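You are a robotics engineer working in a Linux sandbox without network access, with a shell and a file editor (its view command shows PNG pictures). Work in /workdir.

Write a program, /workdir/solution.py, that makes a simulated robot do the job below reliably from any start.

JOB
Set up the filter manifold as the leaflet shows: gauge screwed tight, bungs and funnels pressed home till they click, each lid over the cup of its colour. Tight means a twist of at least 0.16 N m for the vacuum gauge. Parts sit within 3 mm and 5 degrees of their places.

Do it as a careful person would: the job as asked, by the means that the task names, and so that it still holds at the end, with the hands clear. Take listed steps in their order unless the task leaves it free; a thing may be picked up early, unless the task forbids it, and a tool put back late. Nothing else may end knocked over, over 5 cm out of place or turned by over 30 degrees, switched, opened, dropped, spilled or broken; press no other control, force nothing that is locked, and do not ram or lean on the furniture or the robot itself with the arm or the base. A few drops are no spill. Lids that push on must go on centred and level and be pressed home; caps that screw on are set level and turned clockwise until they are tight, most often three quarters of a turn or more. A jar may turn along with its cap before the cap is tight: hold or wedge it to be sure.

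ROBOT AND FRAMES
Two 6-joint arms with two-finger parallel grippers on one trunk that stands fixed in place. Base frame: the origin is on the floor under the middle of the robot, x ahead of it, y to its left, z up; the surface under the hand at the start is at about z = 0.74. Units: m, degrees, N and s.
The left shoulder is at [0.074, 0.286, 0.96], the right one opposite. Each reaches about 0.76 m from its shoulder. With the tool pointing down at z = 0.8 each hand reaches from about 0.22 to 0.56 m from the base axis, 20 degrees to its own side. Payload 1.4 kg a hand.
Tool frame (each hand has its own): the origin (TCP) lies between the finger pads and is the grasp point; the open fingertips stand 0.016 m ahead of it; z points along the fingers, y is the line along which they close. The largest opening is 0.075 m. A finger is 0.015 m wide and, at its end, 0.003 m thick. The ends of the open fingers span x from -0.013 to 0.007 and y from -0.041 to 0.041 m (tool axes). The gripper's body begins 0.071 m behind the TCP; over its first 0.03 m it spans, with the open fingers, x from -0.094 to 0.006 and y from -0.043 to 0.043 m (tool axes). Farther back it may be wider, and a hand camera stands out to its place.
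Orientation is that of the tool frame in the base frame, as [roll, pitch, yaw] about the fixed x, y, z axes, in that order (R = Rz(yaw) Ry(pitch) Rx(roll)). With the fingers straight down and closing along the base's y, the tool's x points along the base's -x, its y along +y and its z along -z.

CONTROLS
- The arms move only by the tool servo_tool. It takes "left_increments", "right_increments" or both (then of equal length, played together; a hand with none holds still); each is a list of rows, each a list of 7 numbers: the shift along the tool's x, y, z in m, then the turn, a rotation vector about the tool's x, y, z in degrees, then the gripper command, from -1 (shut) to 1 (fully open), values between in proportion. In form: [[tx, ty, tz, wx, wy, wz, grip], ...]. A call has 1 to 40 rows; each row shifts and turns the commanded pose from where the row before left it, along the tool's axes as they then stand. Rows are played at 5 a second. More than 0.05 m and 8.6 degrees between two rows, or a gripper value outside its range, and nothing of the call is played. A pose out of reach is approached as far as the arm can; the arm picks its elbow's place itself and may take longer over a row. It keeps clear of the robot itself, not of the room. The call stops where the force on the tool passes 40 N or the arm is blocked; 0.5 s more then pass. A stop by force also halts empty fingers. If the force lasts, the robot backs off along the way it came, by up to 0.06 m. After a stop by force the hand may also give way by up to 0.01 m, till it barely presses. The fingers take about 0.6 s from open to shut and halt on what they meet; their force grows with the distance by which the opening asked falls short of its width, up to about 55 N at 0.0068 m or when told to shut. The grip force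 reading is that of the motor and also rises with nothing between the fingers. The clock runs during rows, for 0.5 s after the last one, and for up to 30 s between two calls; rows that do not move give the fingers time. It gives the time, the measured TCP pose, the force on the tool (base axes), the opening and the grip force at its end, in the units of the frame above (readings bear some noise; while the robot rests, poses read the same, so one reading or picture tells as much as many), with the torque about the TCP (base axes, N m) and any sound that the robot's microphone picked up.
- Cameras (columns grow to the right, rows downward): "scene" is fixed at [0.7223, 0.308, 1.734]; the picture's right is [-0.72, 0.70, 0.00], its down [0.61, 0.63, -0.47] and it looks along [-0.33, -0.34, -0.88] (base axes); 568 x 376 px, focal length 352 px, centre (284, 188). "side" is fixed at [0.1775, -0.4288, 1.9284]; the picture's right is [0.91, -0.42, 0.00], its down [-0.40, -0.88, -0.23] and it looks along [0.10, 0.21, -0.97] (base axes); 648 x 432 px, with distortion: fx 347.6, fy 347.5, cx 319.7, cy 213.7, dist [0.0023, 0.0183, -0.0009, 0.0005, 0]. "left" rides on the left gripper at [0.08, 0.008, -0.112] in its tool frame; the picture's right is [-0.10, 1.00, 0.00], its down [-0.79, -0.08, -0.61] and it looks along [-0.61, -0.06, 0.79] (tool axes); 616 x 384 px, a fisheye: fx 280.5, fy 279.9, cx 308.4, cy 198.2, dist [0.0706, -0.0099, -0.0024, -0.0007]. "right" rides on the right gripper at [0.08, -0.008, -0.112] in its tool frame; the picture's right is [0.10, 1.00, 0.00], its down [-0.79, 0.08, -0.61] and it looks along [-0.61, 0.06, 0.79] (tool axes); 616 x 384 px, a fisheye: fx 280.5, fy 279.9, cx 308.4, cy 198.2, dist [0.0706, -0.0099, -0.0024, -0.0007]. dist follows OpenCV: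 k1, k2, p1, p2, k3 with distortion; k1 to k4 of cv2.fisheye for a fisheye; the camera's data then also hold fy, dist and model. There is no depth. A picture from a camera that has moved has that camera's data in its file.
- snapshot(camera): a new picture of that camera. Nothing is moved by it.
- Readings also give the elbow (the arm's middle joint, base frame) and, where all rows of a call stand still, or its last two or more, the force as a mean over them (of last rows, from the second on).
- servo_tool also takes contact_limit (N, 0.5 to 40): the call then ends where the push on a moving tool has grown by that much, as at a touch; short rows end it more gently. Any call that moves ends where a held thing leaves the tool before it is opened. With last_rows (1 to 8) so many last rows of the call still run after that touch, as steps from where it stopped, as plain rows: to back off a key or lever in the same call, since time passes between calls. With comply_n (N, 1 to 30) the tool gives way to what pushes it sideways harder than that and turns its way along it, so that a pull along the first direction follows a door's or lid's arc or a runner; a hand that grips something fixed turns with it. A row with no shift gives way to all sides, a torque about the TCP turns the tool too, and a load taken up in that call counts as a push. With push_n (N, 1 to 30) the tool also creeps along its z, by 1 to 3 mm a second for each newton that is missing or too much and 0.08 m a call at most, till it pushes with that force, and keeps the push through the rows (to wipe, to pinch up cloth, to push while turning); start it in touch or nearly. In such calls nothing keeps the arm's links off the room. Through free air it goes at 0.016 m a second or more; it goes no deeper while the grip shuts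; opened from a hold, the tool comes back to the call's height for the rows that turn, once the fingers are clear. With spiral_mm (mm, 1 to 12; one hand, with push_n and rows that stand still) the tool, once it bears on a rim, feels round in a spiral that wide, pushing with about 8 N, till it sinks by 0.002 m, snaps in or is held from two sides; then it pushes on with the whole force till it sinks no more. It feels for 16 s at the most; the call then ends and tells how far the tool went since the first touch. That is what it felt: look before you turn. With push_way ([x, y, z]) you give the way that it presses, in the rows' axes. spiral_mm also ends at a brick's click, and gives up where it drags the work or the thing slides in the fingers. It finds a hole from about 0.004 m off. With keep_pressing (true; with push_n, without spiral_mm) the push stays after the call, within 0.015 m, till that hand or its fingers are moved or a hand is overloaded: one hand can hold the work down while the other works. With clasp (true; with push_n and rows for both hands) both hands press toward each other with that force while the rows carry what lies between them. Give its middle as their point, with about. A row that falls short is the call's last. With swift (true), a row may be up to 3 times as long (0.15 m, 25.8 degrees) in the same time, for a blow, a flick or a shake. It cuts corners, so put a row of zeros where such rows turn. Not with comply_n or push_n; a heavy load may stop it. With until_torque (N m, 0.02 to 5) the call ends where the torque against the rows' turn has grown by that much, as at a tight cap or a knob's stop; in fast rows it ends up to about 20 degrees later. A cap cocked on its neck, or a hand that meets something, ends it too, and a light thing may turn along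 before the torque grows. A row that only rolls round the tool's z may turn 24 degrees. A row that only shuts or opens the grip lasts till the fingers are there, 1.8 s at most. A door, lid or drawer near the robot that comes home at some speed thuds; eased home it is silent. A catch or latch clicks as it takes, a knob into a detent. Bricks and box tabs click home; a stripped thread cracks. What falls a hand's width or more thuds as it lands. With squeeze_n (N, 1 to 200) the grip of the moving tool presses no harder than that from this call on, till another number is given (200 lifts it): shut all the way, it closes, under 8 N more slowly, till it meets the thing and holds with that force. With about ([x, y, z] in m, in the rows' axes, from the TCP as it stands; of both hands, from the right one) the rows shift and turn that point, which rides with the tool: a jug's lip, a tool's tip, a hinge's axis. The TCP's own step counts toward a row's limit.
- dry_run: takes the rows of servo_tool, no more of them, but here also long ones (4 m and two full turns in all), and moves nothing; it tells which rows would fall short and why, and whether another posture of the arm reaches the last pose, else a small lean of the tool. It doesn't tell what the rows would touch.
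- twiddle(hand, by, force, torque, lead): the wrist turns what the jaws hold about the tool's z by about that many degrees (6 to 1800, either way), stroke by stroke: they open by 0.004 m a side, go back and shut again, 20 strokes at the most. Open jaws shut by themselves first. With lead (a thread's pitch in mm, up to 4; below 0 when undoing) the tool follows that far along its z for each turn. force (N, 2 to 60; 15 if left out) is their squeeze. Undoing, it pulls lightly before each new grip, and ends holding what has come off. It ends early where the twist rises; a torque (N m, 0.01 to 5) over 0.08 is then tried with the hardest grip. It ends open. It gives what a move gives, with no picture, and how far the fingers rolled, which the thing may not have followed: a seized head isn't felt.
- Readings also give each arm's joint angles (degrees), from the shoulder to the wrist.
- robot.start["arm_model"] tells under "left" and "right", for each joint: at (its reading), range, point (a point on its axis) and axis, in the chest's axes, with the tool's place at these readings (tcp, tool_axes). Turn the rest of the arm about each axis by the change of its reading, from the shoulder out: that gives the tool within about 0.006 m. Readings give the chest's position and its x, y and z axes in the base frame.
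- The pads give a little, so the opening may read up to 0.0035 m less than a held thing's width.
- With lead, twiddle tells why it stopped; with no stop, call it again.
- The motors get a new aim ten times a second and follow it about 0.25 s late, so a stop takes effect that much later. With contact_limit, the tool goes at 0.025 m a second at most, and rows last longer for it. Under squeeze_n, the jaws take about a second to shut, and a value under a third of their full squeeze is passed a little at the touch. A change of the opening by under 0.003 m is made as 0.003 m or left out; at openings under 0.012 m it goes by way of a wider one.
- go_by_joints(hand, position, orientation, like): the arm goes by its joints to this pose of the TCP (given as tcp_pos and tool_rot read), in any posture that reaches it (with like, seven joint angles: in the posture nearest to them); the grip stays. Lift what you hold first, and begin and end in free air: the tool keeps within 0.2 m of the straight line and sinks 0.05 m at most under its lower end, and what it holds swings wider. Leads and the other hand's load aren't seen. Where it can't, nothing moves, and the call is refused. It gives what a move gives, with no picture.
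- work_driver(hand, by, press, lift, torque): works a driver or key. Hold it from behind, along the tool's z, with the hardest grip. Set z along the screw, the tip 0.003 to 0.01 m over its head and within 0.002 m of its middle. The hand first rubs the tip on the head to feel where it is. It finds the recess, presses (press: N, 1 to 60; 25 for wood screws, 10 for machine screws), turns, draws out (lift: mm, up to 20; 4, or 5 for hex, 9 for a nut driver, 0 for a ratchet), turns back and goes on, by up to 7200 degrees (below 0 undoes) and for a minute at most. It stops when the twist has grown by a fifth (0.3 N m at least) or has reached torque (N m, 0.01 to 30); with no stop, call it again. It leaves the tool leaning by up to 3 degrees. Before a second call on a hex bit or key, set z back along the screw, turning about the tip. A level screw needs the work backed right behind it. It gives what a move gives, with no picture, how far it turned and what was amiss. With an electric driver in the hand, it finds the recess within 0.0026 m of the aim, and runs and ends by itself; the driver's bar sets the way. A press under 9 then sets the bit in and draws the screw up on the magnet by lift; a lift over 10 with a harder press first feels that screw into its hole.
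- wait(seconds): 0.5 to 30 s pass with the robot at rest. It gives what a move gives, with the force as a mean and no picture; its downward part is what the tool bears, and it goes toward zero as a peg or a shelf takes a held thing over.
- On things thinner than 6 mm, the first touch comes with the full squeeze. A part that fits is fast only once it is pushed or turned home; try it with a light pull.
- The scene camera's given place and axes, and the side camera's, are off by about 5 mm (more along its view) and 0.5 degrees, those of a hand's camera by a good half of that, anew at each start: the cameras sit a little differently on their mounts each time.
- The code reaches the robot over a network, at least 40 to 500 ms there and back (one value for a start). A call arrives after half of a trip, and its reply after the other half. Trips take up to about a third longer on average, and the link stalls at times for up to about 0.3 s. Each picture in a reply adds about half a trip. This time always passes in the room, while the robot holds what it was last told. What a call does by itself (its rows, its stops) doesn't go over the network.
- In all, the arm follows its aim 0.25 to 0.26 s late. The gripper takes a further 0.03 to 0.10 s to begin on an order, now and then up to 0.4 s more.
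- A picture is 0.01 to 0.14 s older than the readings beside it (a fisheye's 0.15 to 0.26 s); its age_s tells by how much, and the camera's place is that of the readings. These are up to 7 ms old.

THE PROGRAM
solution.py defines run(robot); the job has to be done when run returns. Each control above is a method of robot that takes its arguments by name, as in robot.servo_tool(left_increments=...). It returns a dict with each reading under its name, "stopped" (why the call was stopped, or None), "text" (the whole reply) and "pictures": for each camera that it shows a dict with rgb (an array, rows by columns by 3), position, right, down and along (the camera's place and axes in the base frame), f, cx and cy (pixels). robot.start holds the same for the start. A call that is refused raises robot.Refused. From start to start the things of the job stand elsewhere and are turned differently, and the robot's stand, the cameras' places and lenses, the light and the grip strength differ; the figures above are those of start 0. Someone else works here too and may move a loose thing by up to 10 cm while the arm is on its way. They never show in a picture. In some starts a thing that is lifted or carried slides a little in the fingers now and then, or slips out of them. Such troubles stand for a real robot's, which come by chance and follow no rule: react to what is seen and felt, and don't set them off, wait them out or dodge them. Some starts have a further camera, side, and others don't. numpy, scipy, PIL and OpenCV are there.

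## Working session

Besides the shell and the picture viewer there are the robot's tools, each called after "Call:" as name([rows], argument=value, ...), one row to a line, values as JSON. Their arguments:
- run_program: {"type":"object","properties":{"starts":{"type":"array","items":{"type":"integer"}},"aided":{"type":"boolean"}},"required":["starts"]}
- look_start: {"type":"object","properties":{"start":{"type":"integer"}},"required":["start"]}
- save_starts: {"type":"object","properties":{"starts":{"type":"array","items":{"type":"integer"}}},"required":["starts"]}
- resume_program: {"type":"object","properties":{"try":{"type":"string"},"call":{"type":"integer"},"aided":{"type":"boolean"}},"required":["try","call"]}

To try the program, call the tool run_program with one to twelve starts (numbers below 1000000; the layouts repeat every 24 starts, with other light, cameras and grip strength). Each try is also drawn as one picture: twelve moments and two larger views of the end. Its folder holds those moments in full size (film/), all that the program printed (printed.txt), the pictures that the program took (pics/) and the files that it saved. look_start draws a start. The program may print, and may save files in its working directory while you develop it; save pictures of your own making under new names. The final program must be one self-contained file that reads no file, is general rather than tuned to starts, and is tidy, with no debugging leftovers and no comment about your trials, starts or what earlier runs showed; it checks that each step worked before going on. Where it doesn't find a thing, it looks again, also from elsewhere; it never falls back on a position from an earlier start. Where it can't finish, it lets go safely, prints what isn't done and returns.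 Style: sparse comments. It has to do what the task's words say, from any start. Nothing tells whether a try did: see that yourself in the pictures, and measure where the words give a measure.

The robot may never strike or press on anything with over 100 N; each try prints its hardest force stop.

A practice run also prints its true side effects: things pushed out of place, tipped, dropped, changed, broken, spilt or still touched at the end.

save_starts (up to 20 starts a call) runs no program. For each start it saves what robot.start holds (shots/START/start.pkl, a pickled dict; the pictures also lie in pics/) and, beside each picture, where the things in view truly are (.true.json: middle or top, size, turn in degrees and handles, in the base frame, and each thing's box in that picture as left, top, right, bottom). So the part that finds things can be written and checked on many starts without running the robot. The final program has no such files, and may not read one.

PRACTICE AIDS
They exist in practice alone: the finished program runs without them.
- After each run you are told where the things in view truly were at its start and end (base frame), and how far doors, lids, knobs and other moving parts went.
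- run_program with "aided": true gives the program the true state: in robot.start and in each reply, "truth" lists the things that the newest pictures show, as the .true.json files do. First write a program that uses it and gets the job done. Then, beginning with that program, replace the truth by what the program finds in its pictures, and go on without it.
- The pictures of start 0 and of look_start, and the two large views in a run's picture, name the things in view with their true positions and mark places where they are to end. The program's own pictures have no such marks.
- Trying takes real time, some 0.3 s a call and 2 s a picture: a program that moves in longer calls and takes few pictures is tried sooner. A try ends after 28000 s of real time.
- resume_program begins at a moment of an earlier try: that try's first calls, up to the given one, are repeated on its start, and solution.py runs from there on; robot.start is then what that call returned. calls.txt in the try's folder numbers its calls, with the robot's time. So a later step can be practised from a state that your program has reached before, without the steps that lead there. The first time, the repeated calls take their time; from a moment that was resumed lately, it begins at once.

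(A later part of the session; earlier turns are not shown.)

```bash
cd /workdir && cat > dev/mont.py <<'E'
import sys,cv2,numpy as np
def mont(files,out,cols=3,scale=1.0,labels=None):
    ims=[cv2.imread(f) if isinstance(f,str) else f for f in files]
    ims=[cv2.resize(i,None,fx=scale,fy=scale,interpolation=cv2.INTER_CUBIC) for i in ims]
    h=max(i.shape[0] for i in ims); w=max(i.shape[1] for i in ims)
    rows=(len(ims)+cols-1)//cols
    M=np.zeros((rows*h,cols*w,3),np.uint8)
    for k,i in enumerate(ims):
        r,c=divmod(k,cols); M[r*h:r*h+i.shape[0],c*w:c*w+i.shape[1]]=i
        lab=labels[k] if labels else (files[k][-32:] if isinstance(files[k],str) else str(k))
        cv2.putText(M,lab,(c*w+3,r*h+14),0,0.45,(0,255,255),1)
    cv2.imwrite(out,M)
if __name__=='__main__':
    mont(sys.argv[4:],sys.argv[1],int(sys.argv[2]),float(sys.argv[3]))
E
python3 dev/mont.py view/m1.png 3 1 $(for i in 1 2 3 4 5 6 7 8 9 10 11 12; do echo shots/$i/pics/000_scene.png; done)
python3 - <<'E'
import pickle,json,glob,numpy as np
for s in range(24):
    d=pickle.load(open(f'shots/{s}/start.pkl','rb'))
    T={}
    for f in glob.glob(f'shots/{s}/pics/*.true.json'):
        for t in json.load(open(f))['things']:
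            T[(t['name'],tuple(t.get('centre',t.get('top'))))]=t
    m=[t for t in T.values() if 'manif' in t['name']][0]
    p=d['pictures']
    print(s,len(T),m['centre'],m['yaw'],m['size'],{k:(v['position'].round(2).tolist(),v['rgb'].shape[:2],v['f'],v.get('model')) for k,v in p.items() if k in('scene','side')}, p['left']['rgb'].shape,p['left']['f'])
    print('     ',set((t['name'],tuple(t['size']),t['tilt']) for t in T.values() if 'lid' not in t['name'] or t['tilt']!=0))
E
```

```text
0 16 [0.49, -0.291, 0.78] -90.0 [0.363, 0.11, 0.08] {'scene': ([0.72, 0.31, 1.73], (376, 568), 351.6, None), 'side': ([0.18, -0.43, 1.93], (432, 648), 347.6, 'radial')} (384, 616, 3) 280.5
      {('rubber bung', (0.038, 0.038, 0.028), 0), ('filter support', (0.054, 0.054, 0.056), 0), ('filter funnel', (0.056, 0.056, 0.075), 90), ('porous disc', (0.04, 0.04, 0.01), 0), ('vacuum manifold', (0.363, 0.11, 0.08), 0)}
1 16 [0.49, -0.191, 0.78] -90.0 [0.363, 0.11, 0.08] {'scene': ([0.0, -1.38, 1.62], (376, 568), 516.5, None), 'side': ([0.19, 0.15, 1.91], (432, 648), 564.0, 'radial')} (384, 616, 3) 280.5
      {('rubber bung', (0.038, 0.038, 0.028), 0), ('filter support', (0.054, 0.054, 0.056), 0), ('filter funnel', (0.056, 0.056, 0.075), 90), ('porous disc', (0.04, 0.04, 0.01), 0), ('vacuum manifold', (0.363, 0.11, 0.08), 0)}
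2 16 [0.395, -0.132, 0.78] -88.0 [0.363, 0.11, 0.08] {'scene': ([1.07, 0.15, 1.51], (376, 568), 448.6, None), 'side': ([0.1, -0.43, 1.85], (432, 648), 443.0, 'radial')} (384, 616, 3) 280.5
      {('rubber bung', (0.038, 0.038, 0.028), 0), ('filter support', (0.054, 0.054, 0.056), 0), ('filter funnel', (0.056, 0.056, 0.075), 90), ('porous disc', (0.04, 0.04, 0.01), 0), ('vacuum manifold', (0.363, 0.11, 0.08), 0)}
3 16 [0.494, -0.078, 0.78] -83.0 [0.363, 0.11, 0.08] {'scene': ([1.08, 0.22, 1.58], (376, 568), 435.7, None), 'side': ([0.08, -0.39, 1.87], (432, 648), 407.0, 'radial')} (384, 616, 3) 280.5
      {('rubber bung', (0.038, 0.038, 0.028), 0), ('filter support', (0.054, 0.054, 0.056), 0), ('filter funnel', (0.056, 0.056, 0.075), 90), ('porous disc', (0.04, 0.04, 0.01), 0), ('vacuum manifold', (0.363, 0.11, 0.08), 0), ('filter funnel', (0.056, 0.056, 0.075), 0)}
4 16 [0.423, -0.244, 0.78] -90.0 [0.363, 0.11, 0.08] {'scene': ([0.95, 0.27, 1.52], (376, 568), 429.5, None), 'side': ([0.04, -0.68, 2.16], (432, 648), 583.0, 'radial')} (384, 616, 3) 280.5
      {('rubber bung', (0.038, 0.038, 0.028), 0), ('filter support', (0.054, 0.054, 0.056), 0), ('filter support', (0.054, 0.054, 0.056), 58), ('filter funnel', (0.056, 0.056, 0.075), 90), ('porous disc', (0.04, 0.04, 0.01), 0), ('vacuum manifold', (0.363, 0.11, 0.08), 0)}
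5 16 [0.362, -0.206, 0.78] 121.0 [0.363, 0.11, 0.08] {'scene': ([0.67, -0.96, 1.54], (376, 568), 343.4, None), 'side': ([0.14, -0.04, 1.9], (432, 648), 462.2, 'radial')} (384, 616, 3) 280.5
      {('rubber bung', (0.038, 0.038, 0.028), 0), ('filter support', (0.054, 0.054, 0.056), 0), ('filter funnel', (0.056, 0.056, 0.075), 90), ('porous disc', (0.04, 0.04, 0.01), 0), ('vacuum manifold', (0.363, 0.11, 0.08), 0)}
6 16 [0.49, -0.141, 0.78] -90.0 [0.363, 0.11, 0.08] {'scene': ([0.75, -0.95, 1.55], (376, 568), 352.5, None), 'side': ([0.15, 0.15, 1.93], (432, 648), 513.4, 'radial')} (384, 616, 3) 280.5
      {('rubber bung', (0.038, 0.038, 0.028), 0), ('filter support', (0.054, 0.054, 0.056), 0), ('filter funnel', (0.056, 0.056, 0.075), 90), ('porous disc', (0.04, 0.04, 0.01), 0), ('vacuum manifold', (0.363, 0.11, 0.08), 0)}
7 16 [0.49, -0.191, 0.78] -90.0 [0.363, 0.11, 0.08] {'scene': ([1.01, -0.62, 1.57], (376, 568), 399.4, None), 'side': ([0.17, -0.18, 1.91], (432, 648), 510.1, 'radial')} (384, 616, 3) 280.5
      {('rubber bung', (0.038, 0.038, 0.028), 0), ('filter support', (0.054, 0.054, 0.056), 0), ('filter funnel', (0.056, 0.056, 0.075), 90), ('porous disc', (0.04, 0.04, 0.01), 0), ('vacuum manifold', (0.363, 0.11, 0.08), 0)}
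8 16 [0.426, -0.149, 0.78] -87.0 [0.363, 0.11, 0.08] {'scene': ([0.13, 0.46, 1.72], (376, 568), 394.8, None), 'side': ([0.09, -0.21, 1.89], (432, 648), 499.7, 'radial')} (384, 616, 3) 280.5
      {('rubber bung', (0.038, 0.038, 0.028), 0), ('filter support', (0.054, 0.054, 0.056), 0), ('filter funnel', (0.056, 0.056, 0.075), 90), ('porous disc', (0.04, 0.04, 0.01), 0), ('vacuum manifold', (0.363, 0.11, 0.08), 0)}
9 16 [0.474, -0.176, 0.78] 113.0 [0.363, 0.11, 0.08] {'scene': ([0.82, -0.6, 1.77], (376, 568), 331.1, None), 'side': ([0.07, -0.25, 1.91], (432, 648), 493.0, 'radial')} (384, 616, 3) 280.5
      {('rubber bung', (0.038, 0.038, 0.028), 0), ('filter support', (0.054, 0.054, 0.056), 0), ('filter funnel', (0.056, 0.056, 0.075), 90), ('porous disc', (0.04, 0.04, 0.01), 0), ('vacuum manifold', (0.363, 0.11, 0.08), 0)}
10 16 [0.433, -0.127, 0.78] -92.0 [0.363, 0.11, 0.08] {'scene': ([0.87, 0.09, 1.74], (376, 568), 430.6, None), 'side': ([0.1, -0.26, 1.89], (432, 648), 446.8, 'radial')} (384, 616, 3) 280.5
      {('rubber bung', (0.038, 0.038, 0.028), 0), ('filter support', (0.054, 0.054, 0.056), 0), ('filter funnel', (0.056, 0.056, 0.075), 90), ('porous disc', (0.04, 0.04, 0.01), 0), ('vacuum manifold', (0.363, 0.11, 0.08), 0)}
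11 16 [0.456, -0.331, 0.78] -87.0 [0.363, 0.11, 0.08] {'scene': ([0.73, -0.83, 1.75], (376, 568), 353.1, None), 'side': ([0.13, -0.63, 1.88], (432, 648), 429.6, 'radial')} (384, 616, 3) 280.5
      {('rubber bung', (0.038, 0.038, 0.028), 0), ('filter support', (0.054, 0.054, 0.056), 0), ('filter funnel', (0.056, 0.056, 0.075), 90), ('porous disc', (0.04, 0.04, 0.01), 0), ('vacuum manifold', (0.363, 0.11, 0.08), 0)}
12 16 [0.54, -0.141, 0.78] -90.0 [0.363, 0.11, 0.08] {'scene': ([0.94, -0.85, 1.41], (376, 568), 418.9, None), 'side': ([-0.33, -1.65, 1.23], (432, 648), 583.0, 'radial')} (384, 616, 3) 280.5
      {('rubber bung', (0.038, 0.038, 0.028), 0), ('filter support', (0.054, 0.054, 0.056), 0), ('filter funnel', (0.056, 0.056, 0.075), 90), ('porous disc', (0.04, 0.04, 0.01), 0), ('vacuum manifold', (0.363, 0.11, 0.08), 0)}
13 16 [0.438, -0.282, 0.78] -87.0 [0.363, 0.11, 0.08] {'scene': ([0.77, -0.97, 1.62], (376, 568), 346.9, None), 'side': ([0.09, -0.35, 1.93], (432, 648), 494.0, 'radial')} (384, 616, 3) 280.5
      {('rubber bung', (0.038, 0.038, 0.028), 0), ('filter support', (0.054, 0.054, 0.056), 0), ('filter funnel', (0.056, 0.056, 0.075), 90), ('porous disc', (0.04, 0.04, 0.01), 0), ('vacuum manifold', (0.363, 0.11, 0.08), 0)}
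14 16 [0.441, -0.326, 0.78] -7.0 [0.363, 0.11, 0.08] {'scene': ([0.94, -0.65, 1.65], (376, 568), 416.1, None), 'side': ([0.21, -0.19, 1.86], (432, 648), 576.2, 'radial')} (384, 616, 3) 280.5
      {('rubber bung', (0.038, 0.038, 0.028), 0), ('filter support', (0.054, 0.054, 0.056), 0), ('filter funnel', (0.056, 0.056, 0.075), 90), ('porous disc', (0.04, 0.04, 0.01), 0), ('vacuum manifold', (0.363, 0.11, 0.08), 0)}
15 16 [0.502, -0.333, 0.78] -90.0 [0.363, 0.11, 0.08] {'scene': ([-0.05, -1.18, 1.87], (376, 568), 461.3, None), 'side': ([0.16, -0.49, 1.87], (432, 648), 466.1, 'radial')} (384, 616, 3) 280.5
      {('rubber bung', (0.038, 0.038, 0.028), 0), ('filter support', (0.054, 0.054, 0.056), 0), ('filter funnel', (0.056, 0.056, 0.075), 90), ('porous disc', (0.04, 0.04, 0.01), 0), ('vacuum manifold', (0.363, 0.11, 0.08), 0)}
16 16 [0.459, -0.245, 0.78] -90.0 [0.363, 0.11, 0.08] {'scene': ([-0.2, 0.31, 1.75], (376, 568), 516.5, None), 'side': ([0.13, -0.25, 1.99], (432, 648), 500.7, 'radial')} (384, 616, 3) 280.5
      {('rubber bung', (0.038, 0.038, 0.028), 0), ('filter support', (0.054, 0.054, 0.056), 0), ('filter funnel', (0.056, 0.056, 0.075), 90), ('porous disc', (0.04, 0.04, 0.01), 0), ('vacuum manifold', (0.363, 0.11, 0.08), 0)}
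17 16 [0.469, -0.118, 0.78] -90.0 [0.363, 0.11, 0.08] {'scene': ([0.66, -1.03, 1.88], (376, 568), 504.6, None), 'side': ([0.13, -0.09, 1.89], (432, 648), 513.3, 'radial')} (384, 616, 3) 280.5
      {('rubber bung', (0.038, 0.038, 0.028), 0), ('filter support', (0.054, 0.054, 0.056), 0), ('filter funnel', (0.056, 0.056, 0.075), 90), ('porous disc', (0.04, 0.04, 0.01), 0), ('vacuum manifold', (0.363, 0.11, 0.08), 0)}
18 16 [0.496, -0.193, 0.78] -91.0 [0.363, 0.11, 0.08] {'scene': ([0.12, -0.84, 1.78], (376, 568), 419.1, None), 'side': ([0.47, -0.33, 2.01], (432, 648), 367.1, 'radial')} (384, 616, 3) 280.5
      {('rubber bung', (0.038, 0.038, 0.028), 0), ('filter support', (0.054, 0.054, 0.056), 0), ('filter funnel', (0.056, 0.056, 0.075), 90), ('porous disc', (0.04, 0.04, 0.01), 0), ('vacuum manifold', (0.363, 0.11, 0.08), 0)}
19 16 [0.449, -0.242, 0.78] -35.0 [0.363, 0.11, 0.08] {'scene': ([0.97, -0.74, 1.69], (376, 568), 393.8, None), 'side': ([0.09, -0.52, 1.91], (432, 648), 508.7, 'radial')} (384, 616, 3) 280.5
      {('rubber bung', (0.038, 0.038, 0.028), 0), ('filter support', (0.054, 0.054, 0.056), 0), ('filter funnel', (0.056, 0.056, 0.075), 90), ('porous disc', (0.04, 0.04, 0.01), 0), ('vacuum manifold', (0.363, 0.11, 0.08), 0), ('filter funnel', (0.056, 0.056, 0.075), 0)}
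20 16 [0.44, -0.241, 0.78] -90.0 [0.363, 0.11, 0.08] {'scene': ([0.96, -0.46, 1.68], (376, 568), 378.8, None), 'side': ([0.16, -0.28, 1.88], (432, 648), 517.2, 'radial')} (384, 616, 3) 280.5
      {('rubber bung', (0.038, 0.038, 0.028), 0), ('filter support', (0.054, 0.054, 0.056), 0), ('filter funnel', (0.056, 0.056, 0.075), 90), ('porous disc', (0.04, 0.04, 0.01), 0), ('vacuum manifold', (0.363, 0.11, 0.08), 0)}
21 16 [0.479, -0.242, 0.78] -91.0 [0.363, 0.11, 0.08] {'scene': ([0.79, -0.79, 1.67], (376, 568), 319.5, None), 'side': ([0.06, -0.34, 1.89], (432, 648), 507.5, 'radial')} (384, 616, 3) 280.5
      {('rubber bung', (0.038, 0.038, 0.028), 0), ('filter support', (0.054, 0.054, 0.056), 0), ('filter support', (0.054, 0.054, 0.056), 58), ('filter funnel', (0.056, 0.056, 0.075), 90), ('porous disc', (0.04, 0.04, 0.01), 0), ('vacuum manifold', (0.363, 0.11, 0.08), 0)}
22 16 [0.49, -0.291, 0.78] -90.0 [0.363, 0.11, 0.08] {'scene': ([-0.22, -1.57, 1.9], (376, 568), 516.5, None), 'side': ([0.16, -0.37, 1.9], (432, 648), 497.0, 'radial')} (384, 616, 3) 280.5
      {('rubber bung', (0.038, 0.038, 0.028), 0), ('filter support', (0.054, 0.054, 0.056), 0), ('filter support', (0.054, 0.054, 0.056), 58), ('filter funnel', (0.056, 0.056, 0.075), 90), ('porous disc', (0.04, 0.04, 0.01), 0), ('vacuum manifold', (0.363, 0.11, 0.08), 0)}
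23 16 [0.434, -0.208, 0.78] 0.0 [0.363, 0.11, 0.08] {'scene': ([1.41, -0.89, 1.65], (376, 568), 516.5, None), 'side': ([-0.07, -0.52, 2.2], (432, 648), 583.0, 'radial')} (384, 616, 3) 280.5
      {('rubber bung', (0.038, 0.038, 0.028), 0), ('filter support', (0.054, 0.054, 0.056), 0), ('filter funnel', (0.056, 0.056, 0.075), 90), ('porous disc', (0.04, 0.04, 0.01), 0), ('vacuum manifold', (0.363, 0.11, 0.08), 0)}
```

View /workdir/view/m1.png

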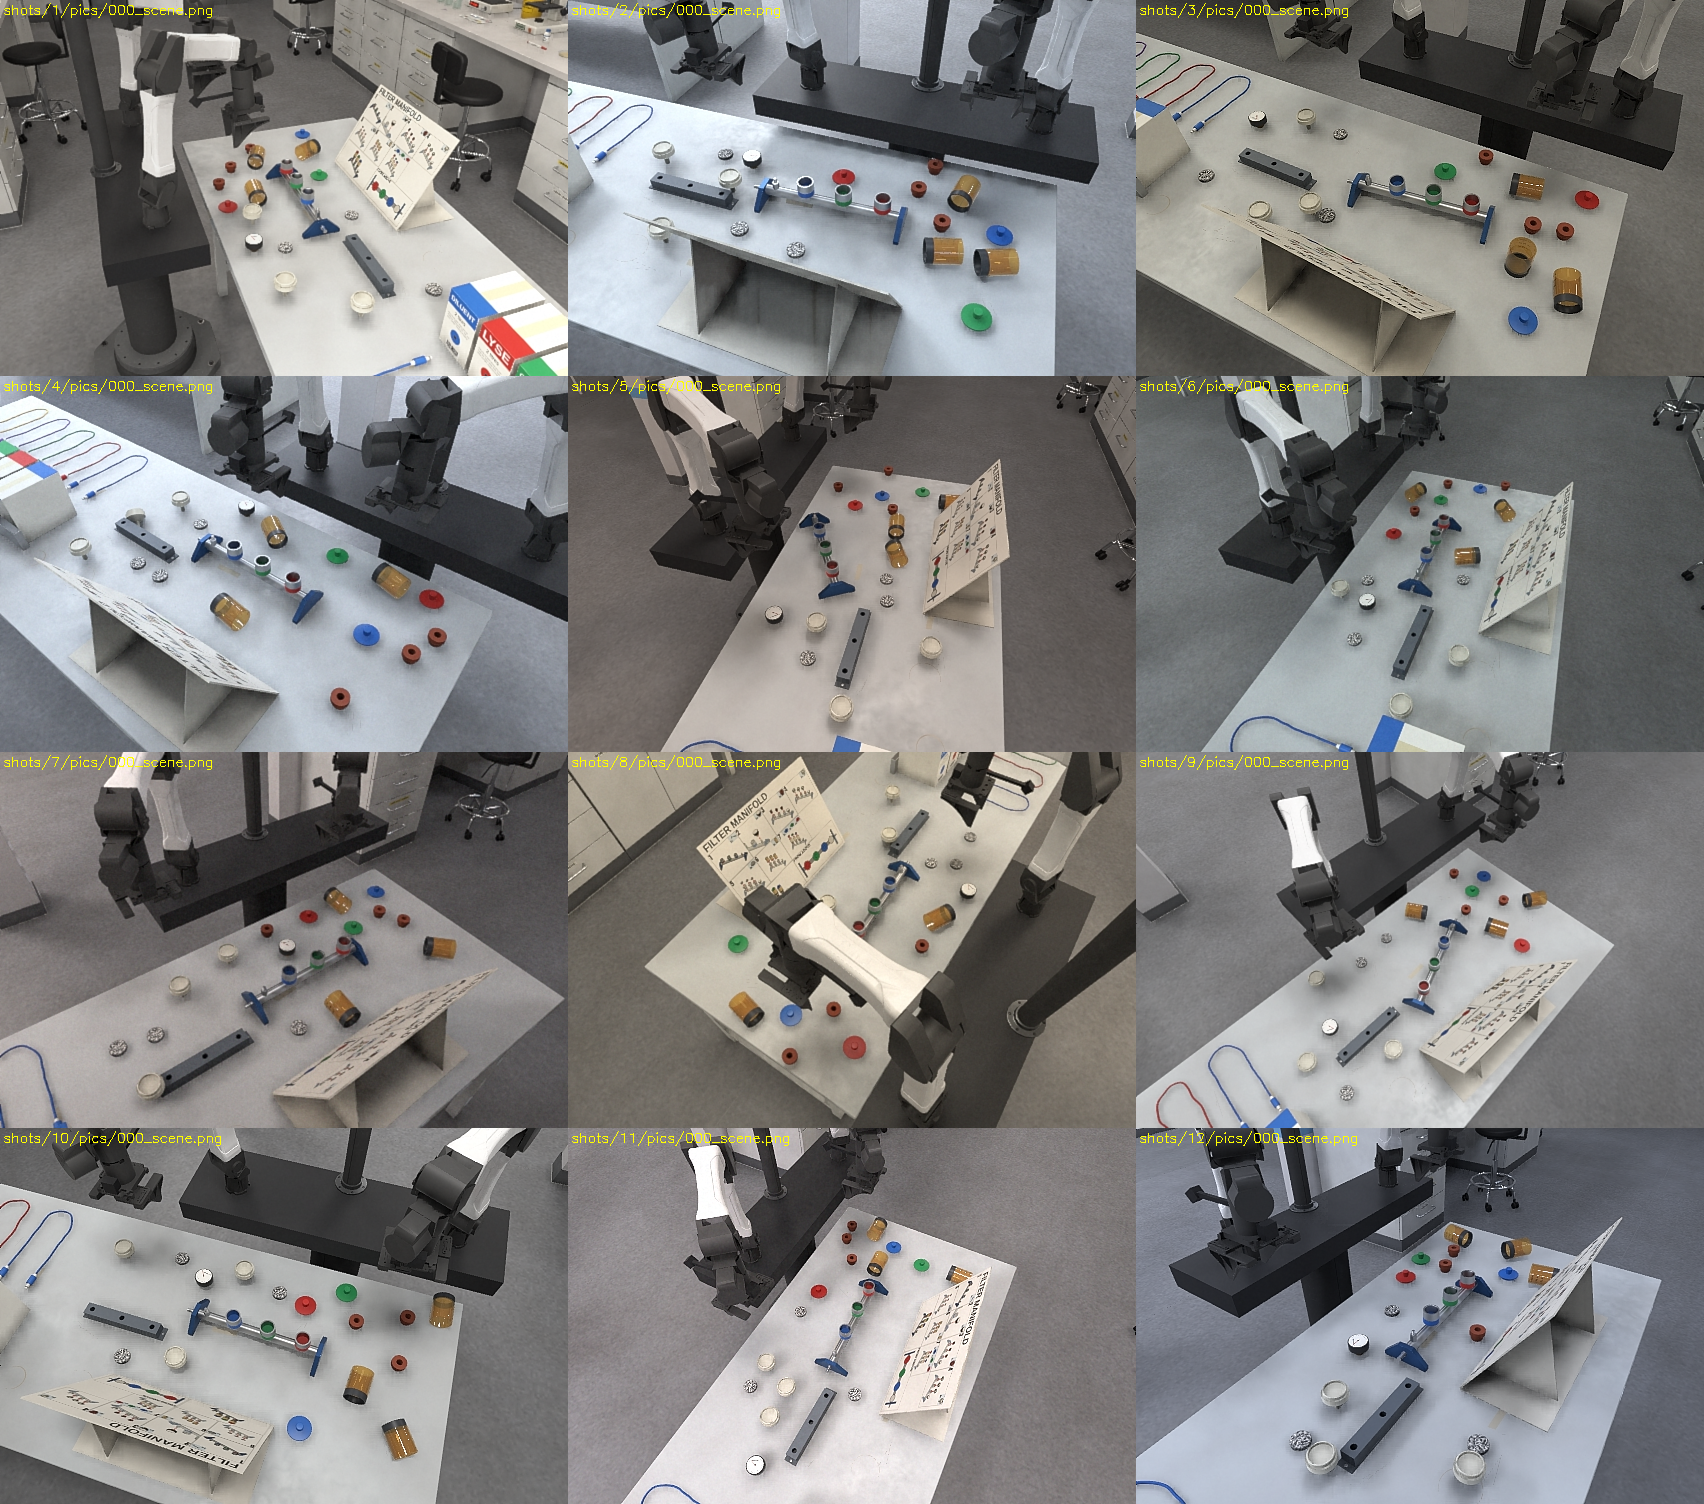

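```bash
cd /workdir && python3 dev/mont.py view/m1.png 3 1 $(for i in 13 14 15 16 17 18 19 20 21 22 23 4; do echo shots/$i/pics/000_side.png; done)
python3 - <<'E'
import pickle,json,glob,numpy as np
A={}
for s in range(24):
    T={}
    for f in glob.glob(f'shots/{s}/pics/*.true.json'):
        for t in json.load(open(f))['things']:
            T[(t['name'],tuple(t.get('centre',t.get('top'))))]=t
    for t in T.values():
        A.setdefault(t['name'].split()[-1],[]).append(t['centre'][:2])
        if t['tilt'] not in (0,90) or ('filter funnel'==t['name'] and t['tilt']!=90): print(s,t)
for k,v in A.items():
    v=np.array(v); dl=np.hypot(v[:,0]-.06,v[:,1]-.3); dr=np.hypot(v[:,0]-.06,v[:,1]+.3)
    print(k,v.min(0),v.max(0),'min-dist range',np.minimum(dl,dr).min().round(3),np.sort(np.minimum(dl,dr))[-5:].round(3))
E
```

```text
3 {'name': 'filter funnel', 'centre': [0.547, 0.193, 0.777], 'size': [0.056, 0.056, 0.075], 'yaw': -87.0, 'tilt': 0, 'foot_top_z': [0.74, 0.815], 'box': [321, 214, 358, 271]}
4 {'name': 'filter support', 'centre': [0.464, -0.637, 0.759], 'size': [0.054, 0.054, 0.056], 'yaw': -50.0, 'tilt': 58, 'foot_top_z': [0.713, 0.804], 'box': [7, 207, 32, 232]}
19 {'name': 'filter funnel', 'centre': [0.572, 0.174, 0.777], 'size': [0.056, 0.056, 0.075], 'yaw': -103.0, 'tilt': 0, 'foot_top_z': [0.74, 0.815], 'box': [351, 202, 387, 258]}
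21 {'name': 'filter support', 'centre': [0.595, -0.479, 0.758], 'size': [0.054, 0.054, 0.056], 'yaw': -119.0, 'tilt': 58, 'foot_top_z': [0.711, 0.806], 'box': [69, 237, 92, 264]}
22 {'name': 'filter support', 'centre': [0.597, -0.573, 0.758], 'size': [0.054, 0.054, 0.056], 'yaw': 87.0, 'tilt': 58, 'foot_top_z': [0.717, 0.799], 'box': [65, 261, 89, 285]}
manifold [ 0.362 -0.333] [ 0.54  -0.078] min-dist range 0.316 [0.448 0.449 0.458 0.487 0.506]
support [ 0.25  -0.863] [ 0.792 -0.053] min-dist range 0.232 [0.703 0.706 0.711 0.742 0.753]
disc [ 0.267 -0.745] [ 0.775 -0.102] min-dist range 0.218 [0.663 0.68  0.691 0.723 0.737]
lid [ 0.23  -0.365] [0.696 0.319] min-dist range 0.207 [0.618 0.632 0.647 0.667 0.672]
bung [ 0.176 -0.294] [0.724 0.362] min-dist range 0.22 [0.58  0.585 0.598 0.599 0.686]
funnel [ 0.226 -0.285] [0.736 0.321] min-dist range 0.167 [0.641 0.652 0.693 0.695 0.698]
```

View /workdir/view/m1.png

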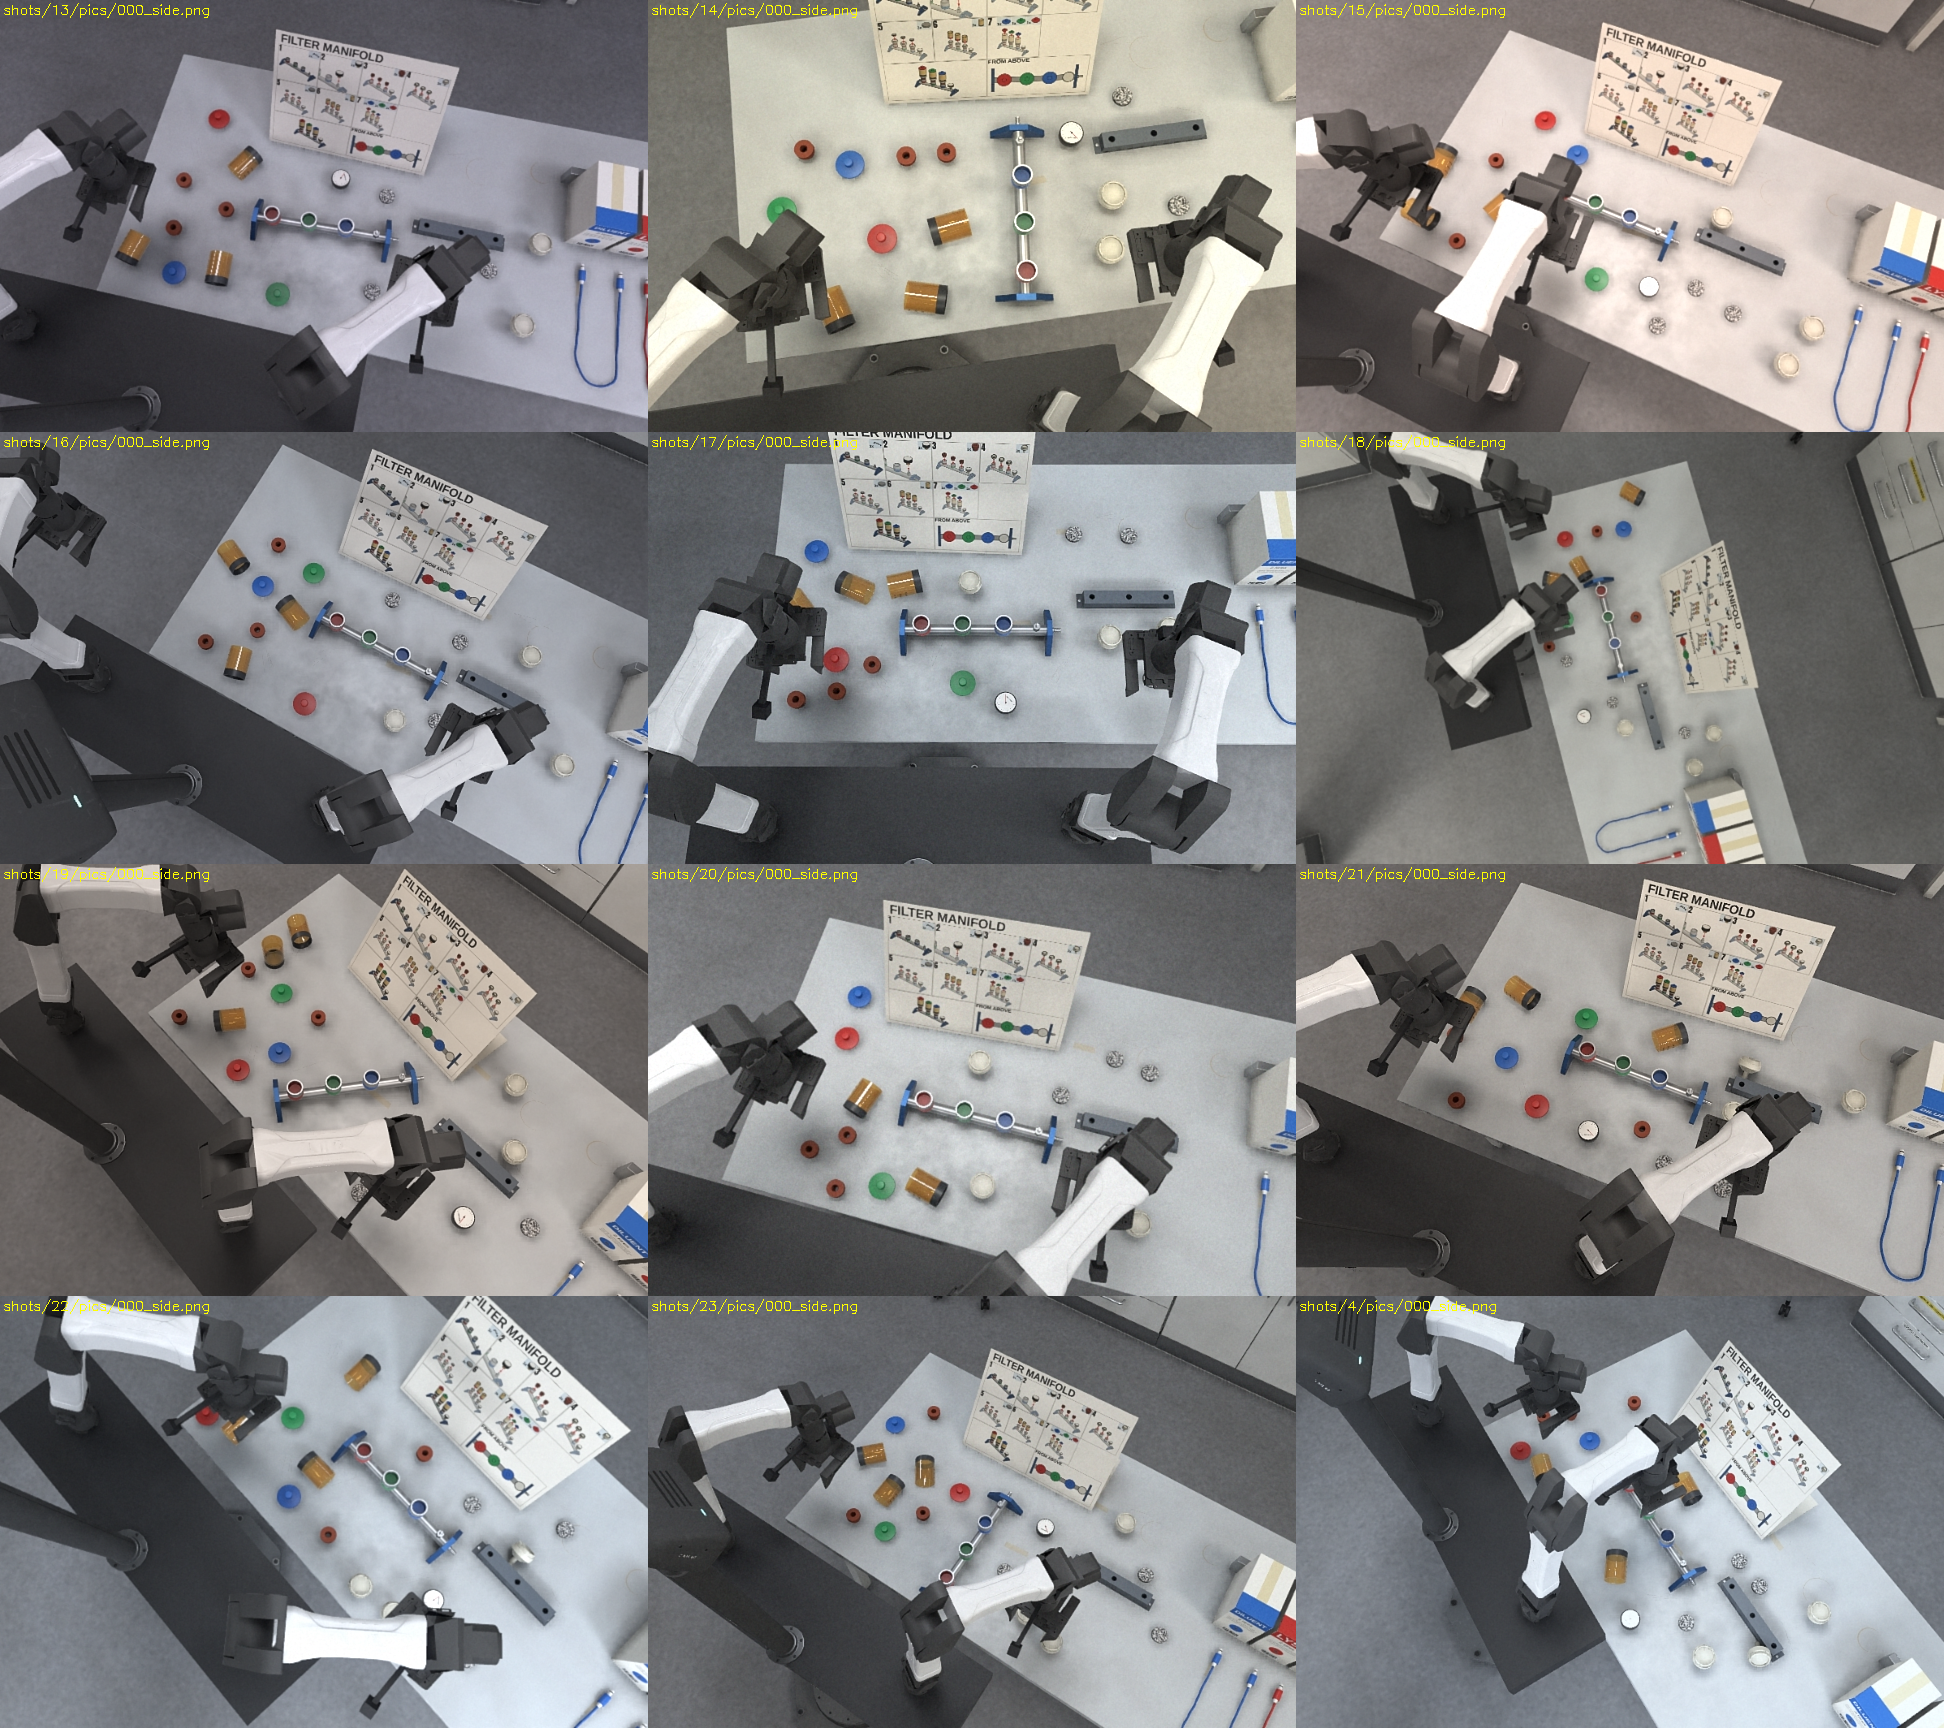

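```bash
cd /workdir && cat > dev/kin.py <<'E'
import numpy as np, time, pickle
from scipy.spatial.transform import Rotation as Rot
def rodr(ax,a):
    K=np.array([[0,-ax[2],ax[1]],[ax[2],0,-ax[0]],[-ax[1],ax[0],0]])
    return np.eye(3)+np.sin(a)*K+(1-np.cos(a))*K@K
def fk(m,q):
    R=np.eye(3);p=np.zeros(3);pts=[]
    for i in range(7):
        if i==2: continue
        ax=np.array(m['axis'][i]);ax/=np.linalg.norm(ax);pt=np.array(m['point'][i])
        pts.append((R@pt+p,R@ax))
        r=rodr(ax,np.radians(q[i]-m['at'][i]))
        p=p+R@(pt-r@pt);R=R@r
    return R@np.array(m['tcp'])+p, R@np.array(m['tool_axes']).T,pts
def tool(yaw,pitch):
    return Rot.from_euler('ZY',[yaw,-pitch],degrees=True).as_matrix()@np.diag([-1.,1,-1])
def rpy(R): return Rot.from_matrix(R).as_euler('xyz',degrees=True).tolist()
E
python3 - <<'E'
import sys; sys.path.insert(0,'dev')
from kin import *
np.set_printoptions(precision=4,suppress=True)
for s in (0,5):
  d=pickle.load(open(f'shots/{s}/start.pkl','rb'))
  print(d['chest position'],d['chest axes'])
  for h in ('left','right'):
    m=d['arm_model'][h]
    p,R,pts=fk(m,[0,0,0,90,0,90,0])
    print(h,p,R,*pts,sep='\n')
for s in range(24):
  d=pickle.load(open(f'shots/{s}/start.pkl','rb'))
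  print(s,d['left_tcp_pos'],d['left_tool_rot'],d['right_tcp_pos'],d['right_tool_rot'],d['chest position'])
E
python3 -c "import torch" ; python3 -c "import numba"; pip list 2>/dev/null | head -50; which gcc g++; free -g; df -h /workdir
```

```text
[-0.0001, 0.0002, 0.96] [[1.0, -0.0004, 0.0], [0.0004, 1.0, 0.0], [0.0, 0.0, 1.0]]
left
[0.5653 0.3    0.2801]
[[-0.     -0.0001  1.    ]
 [-0.      1.      0.0001]
 [-1.     -0.     -0.    ]]
(array([ 0.06  ,  0.3   , -0.0409]), array([ 0.,  0., -1.]))
(array([0.08  , 0.2999, 0.    ]), array([-0.0001,  1.    ,  0.    ]))
(array([0.08 , 0.3  , 0.264]), array([-0.0001,  1.    , -0.    ]))
(array([0.3249, 0.3   , 0.324 ]), array([-0.0001,  1.    ,  0.    ]))
(array([0.3989, 0.3   , 0.3636]), array([-0., -0.,  1.]))
(array([0.4343, 0.3   , 0.3241]), array([-1.    , -0.0001,  0.    ]))
right
[ 0.5653 -0.3     0.28  ]
[[-0.      0.      1.    ]
 [-0.0001  1.     -0.0001]
 [-1.     -0.0001 -0.0001]]
(array([ 0.06  , -0.3   , -0.0409]), array([0., 0., 1.]))
(array([ 0.08, -0.3 ,  0.  ]), array([-0.,  1.,  0.]))
(array([ 0.08 , -0.3  ,  0.264]), array([-0.,  1.,  0.]))
(array([ 0.325 , -0.2999,  0.324 ]), array([-0.,  1.,  0.]))
(array([ 0.3991, -0.3   ,  0.3635]), array([-0., -0., -1.]))
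(array([ 0.4343, -0.2999,  0.324 ]), array([ 1.    , -0.0001, -0.0001]))
[0.0, 0.0001, 0.9601] [[1.0, -0.0004, 0.0], [0.0004, 1.0, 0.0], [0.0, 0.0, 1.0]]
left
[0.5653 0.3    0.2801]
[[ 0.     -0.      1.    ]
 [ 0.      1.      0.    ]
 [-1.      0.0001  0.0001]]
(array([ 0.06  ,  0.3   , -0.0409]), array([ 0.,  0., -1.]))
(array([0.08, 0.3 , 0.  ]), array([0., 1., 0.]))
(array([0.08  , 0.2999, 0.264 ]), array([0., 1., 0.]))
(array([0.325, 0.3  , 0.324]), array([ 0.,  1., -0.]))
(array([0.3989, 0.3   , 0.3635]), array([-0.0001,  0.    ,  1.    ]))
(array([0.4343, 0.3   , 0.3241]), array([-1.    , -0.    , -0.0001]))
right
[ 0.5653 -0.3001  0.2799]
[[-0.0001  0.0002  1.0001]
 [ 0.      1.     -0.0001]
 [-1.      0.     -0.0001]]
(array([ 0.06  , -0.3   , -0.0409]), array([0., 0., 1.]))
(array([ 0.08, -0.3 ,  0.  ]), array([0.0001, 1.    , 0.    ]))
(array([ 0.08 , -0.3  ,  0.264]), array([ 0.0001,  1.    , -0.    ]))
(array([ 0.3251, -0.3   ,  0.324 ]), array([ 0.0001,  1.    , -0.    ]))
(array([ 0.3991, -0.3   ,  0.3634]), array([-0.0001,  0.    , -1.    ]))
(array([ 0.4344, -0.3   ,  0.3239]), array([ 1.    , -0.0001, -0.0001]))
0 [0.2685, 0.0556, 0.9841] [180.0, 0.4, 179.7] [0.2403, -0.4842, 0.9836] [-179.5, -0.1, 179.7] [-0.0001, 0.0002, 0.96]
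1 [0.2493, 0.1136, 1.0319] [179.9, 0.2, 179.7] [0.295, -0.1549, 0.9842] [179.7, -0.1, -179.7] [-0.0, 0.0001, 0.96]
2 [0.2804, 0.1806, 1.0241] [-179.7, 0.0, 179.7] [0.2852, -0.4229, 0.9806] [-179.5, -0.3, 179.8] [-0.0, 0.0, 0.96]
3 [0.2901, 0.1668, 0.9838] [179.8, 0.2, 179.7] [0.2919, -0.4156, 0.9833] [-179.5, 0.0, 179.7] [-0.0, 0.0001, 0.9601]
4 [0.2645, 0.0652, 0.9843] [-179.6, -0.1, 179.7] [0.3586, -0.2329, 0.9843] [179.6, 0.0, -179.8] [0.0, -0.0001, 0.9601]
5 [0.3324, 0.2119, 0.9851] [-179.6, 0.0, 179.6] [0.2733, -0.4425, 0.9847] [-179.4, 0.0, 179.8] [0.0, 0.0001, 0.9601]
6 [0.293, 0.1628, 0.9843] [-180.0, 0.4, 179.7] [0.2794, -0.4335, 0.983] [-179.6, -0.1, 179.7] [-0.0001, 0.0, 0.9599]
7 [0.267, 0.0615, 0.9842] [-179.9, 0.3, 179.7] [0.2487, -0.4766, 0.9838] [-179.5, -0.1, 179.7] [0.0, 0.0, 0.96]
8 [0.3346, 0.252, 1.0235] [-179.7, -0.1, 179.7] [0.2988, -0.397, 0.9839] [-179.6, -0.1, 179.7] [-0.0, -0.0, 0.9599]
9 [0.3336, 0.2127, 0.9853] [179.8, 0.2, 179.6] [0.2842, -0.4258, 0.9835] [-179.4, -0.1, 179.7] [0.0001, 0.0001, 0.9599]
10 [0.2827, 0.1797, 1.0241] [179.8, 0.2, 179.6] [0.2801, -0.4333, 1.0082] [-179.5, 0.1, 179.6] [-0.0, -0.0001, 0.9599]
11 [0.2732, 0.0203, 0.9841] [180.0, 0.3, 179.6] [0.2133, -0.511, 0.9842] [-179.5, -0.1, 179.6] [0.0, 0.0, 0.96]
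12 [0.2907, 0.1668, 0.9841] [179.8, 0.4, 179.8] [0.2757, -0.4429, 0.9829] [-179.7, -0.3, 179.7] [-0.0, -0.0002, 0.9601]
13 [0.3141, 0.1161, 0.9839] [179.9, 0.3, 179.7] [0.2411, -0.4886, 0.9838] [-179.6, 0.0, 179.6] [0.0002, 0.0, 0.9602]
14 [0.2672, 0.0606, 0.9854] [180.0, 0.3, 179.7] [0.2264, -0.4985, 0.9854] [-179.7, -0.2, 179.8] [-0.0, 0.0001, 0.96]
15 [0.2739, 0.0181, 0.9842] [-180.0, 0.3, 179.6] [0.2999, -0.2917, 0.9838] [179.7, 0.1, -179.9] [-0.0, -0.0002, 0.9601]
16 [0.2664, 0.4515, 0.9826] [179.6, 0.0, -179.7] [0.2525, -0.4698, 0.9832] [-179.6, -0.3, 179.7] [-0.0001, 0.0, 0.9601]
17 [0.3292, 0.2161, 0.9843] [-179.6, 0.0, 179.6] [0.2893, -0.4156, 0.9828] [-179.5, -0.2, 179.6] [-0.0001, 0.0002, 0.9598]
18 [0.2994, 0.1474, 0.9844] [-179.7, 0.0, 179.7] [0.3, -0.1458, 0.9844] [179.6, 0.0, -179.8] [-0.0, 0.0002, 0.96]
19 [0.3161, 0.1069, 0.9856] [-179.7, 0.0, 179.7] [0.2568, -0.4686, 0.9849] [-179.5, 0.1, 179.7] [-0.0, -0.0003, 0.9601]
20 [0.3176, 0.1073, 0.984] [179.9, 0.4, 179.7] [0.2616, -0.4625, 0.9839] [-179.6, -0.2, 179.8] [0.0, -0.0001, 0.9598]
21 [0.3041, 0.1374, 0.9843] [179.6, -0.2, 179.7] [0.2545, -0.4711, 0.984] [-179.6, -0.1, 179.7] [-0.0001, -0.0002, 0.9601]
22 [0.2732, 0.0238, 0.9842] [-180.0, 0.3, 179.6] [0.2194, -0.5075, 0.984] [-179.4, -0.1, 179.7] [-0.0001, 0.0001, 0.96]
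23 [0.2949, 0.1595, 0.985] [179.8, 0.4, 179.8] [0.2603, -0.4579, 0.9816] [-179.5, -0.1, 179.8] [-0.0, -0.0001, 0.9599]
               total        used        free      shared  buff/cache   available
Mem:               3           0           3           0           0           3
Swap:              0           0           0
Filesystem      Size  Used Avail Use% Mounted on
/dev/vda        252G  1.5G   80G   2% /Traceback (most recent call last):
  File "<string>", line 1, in <module>
    import torch
ModuleNotFoundError: No module named 'torch'
Traceback (most recent call last):
  File "<string>", line 1, in <module>
    import numba
ModuleNotFoundError: No module named 'numba'
which: no gcc in (/usr/local/sbin:/usr/local/bin:/usr/sbin:/usr/bin:/sbin:/bin)
which: no g++ in (/usr/local/sbin:/usr/local/bin:/usr/sbin:/usr/bin:/sbin:/bin)
```

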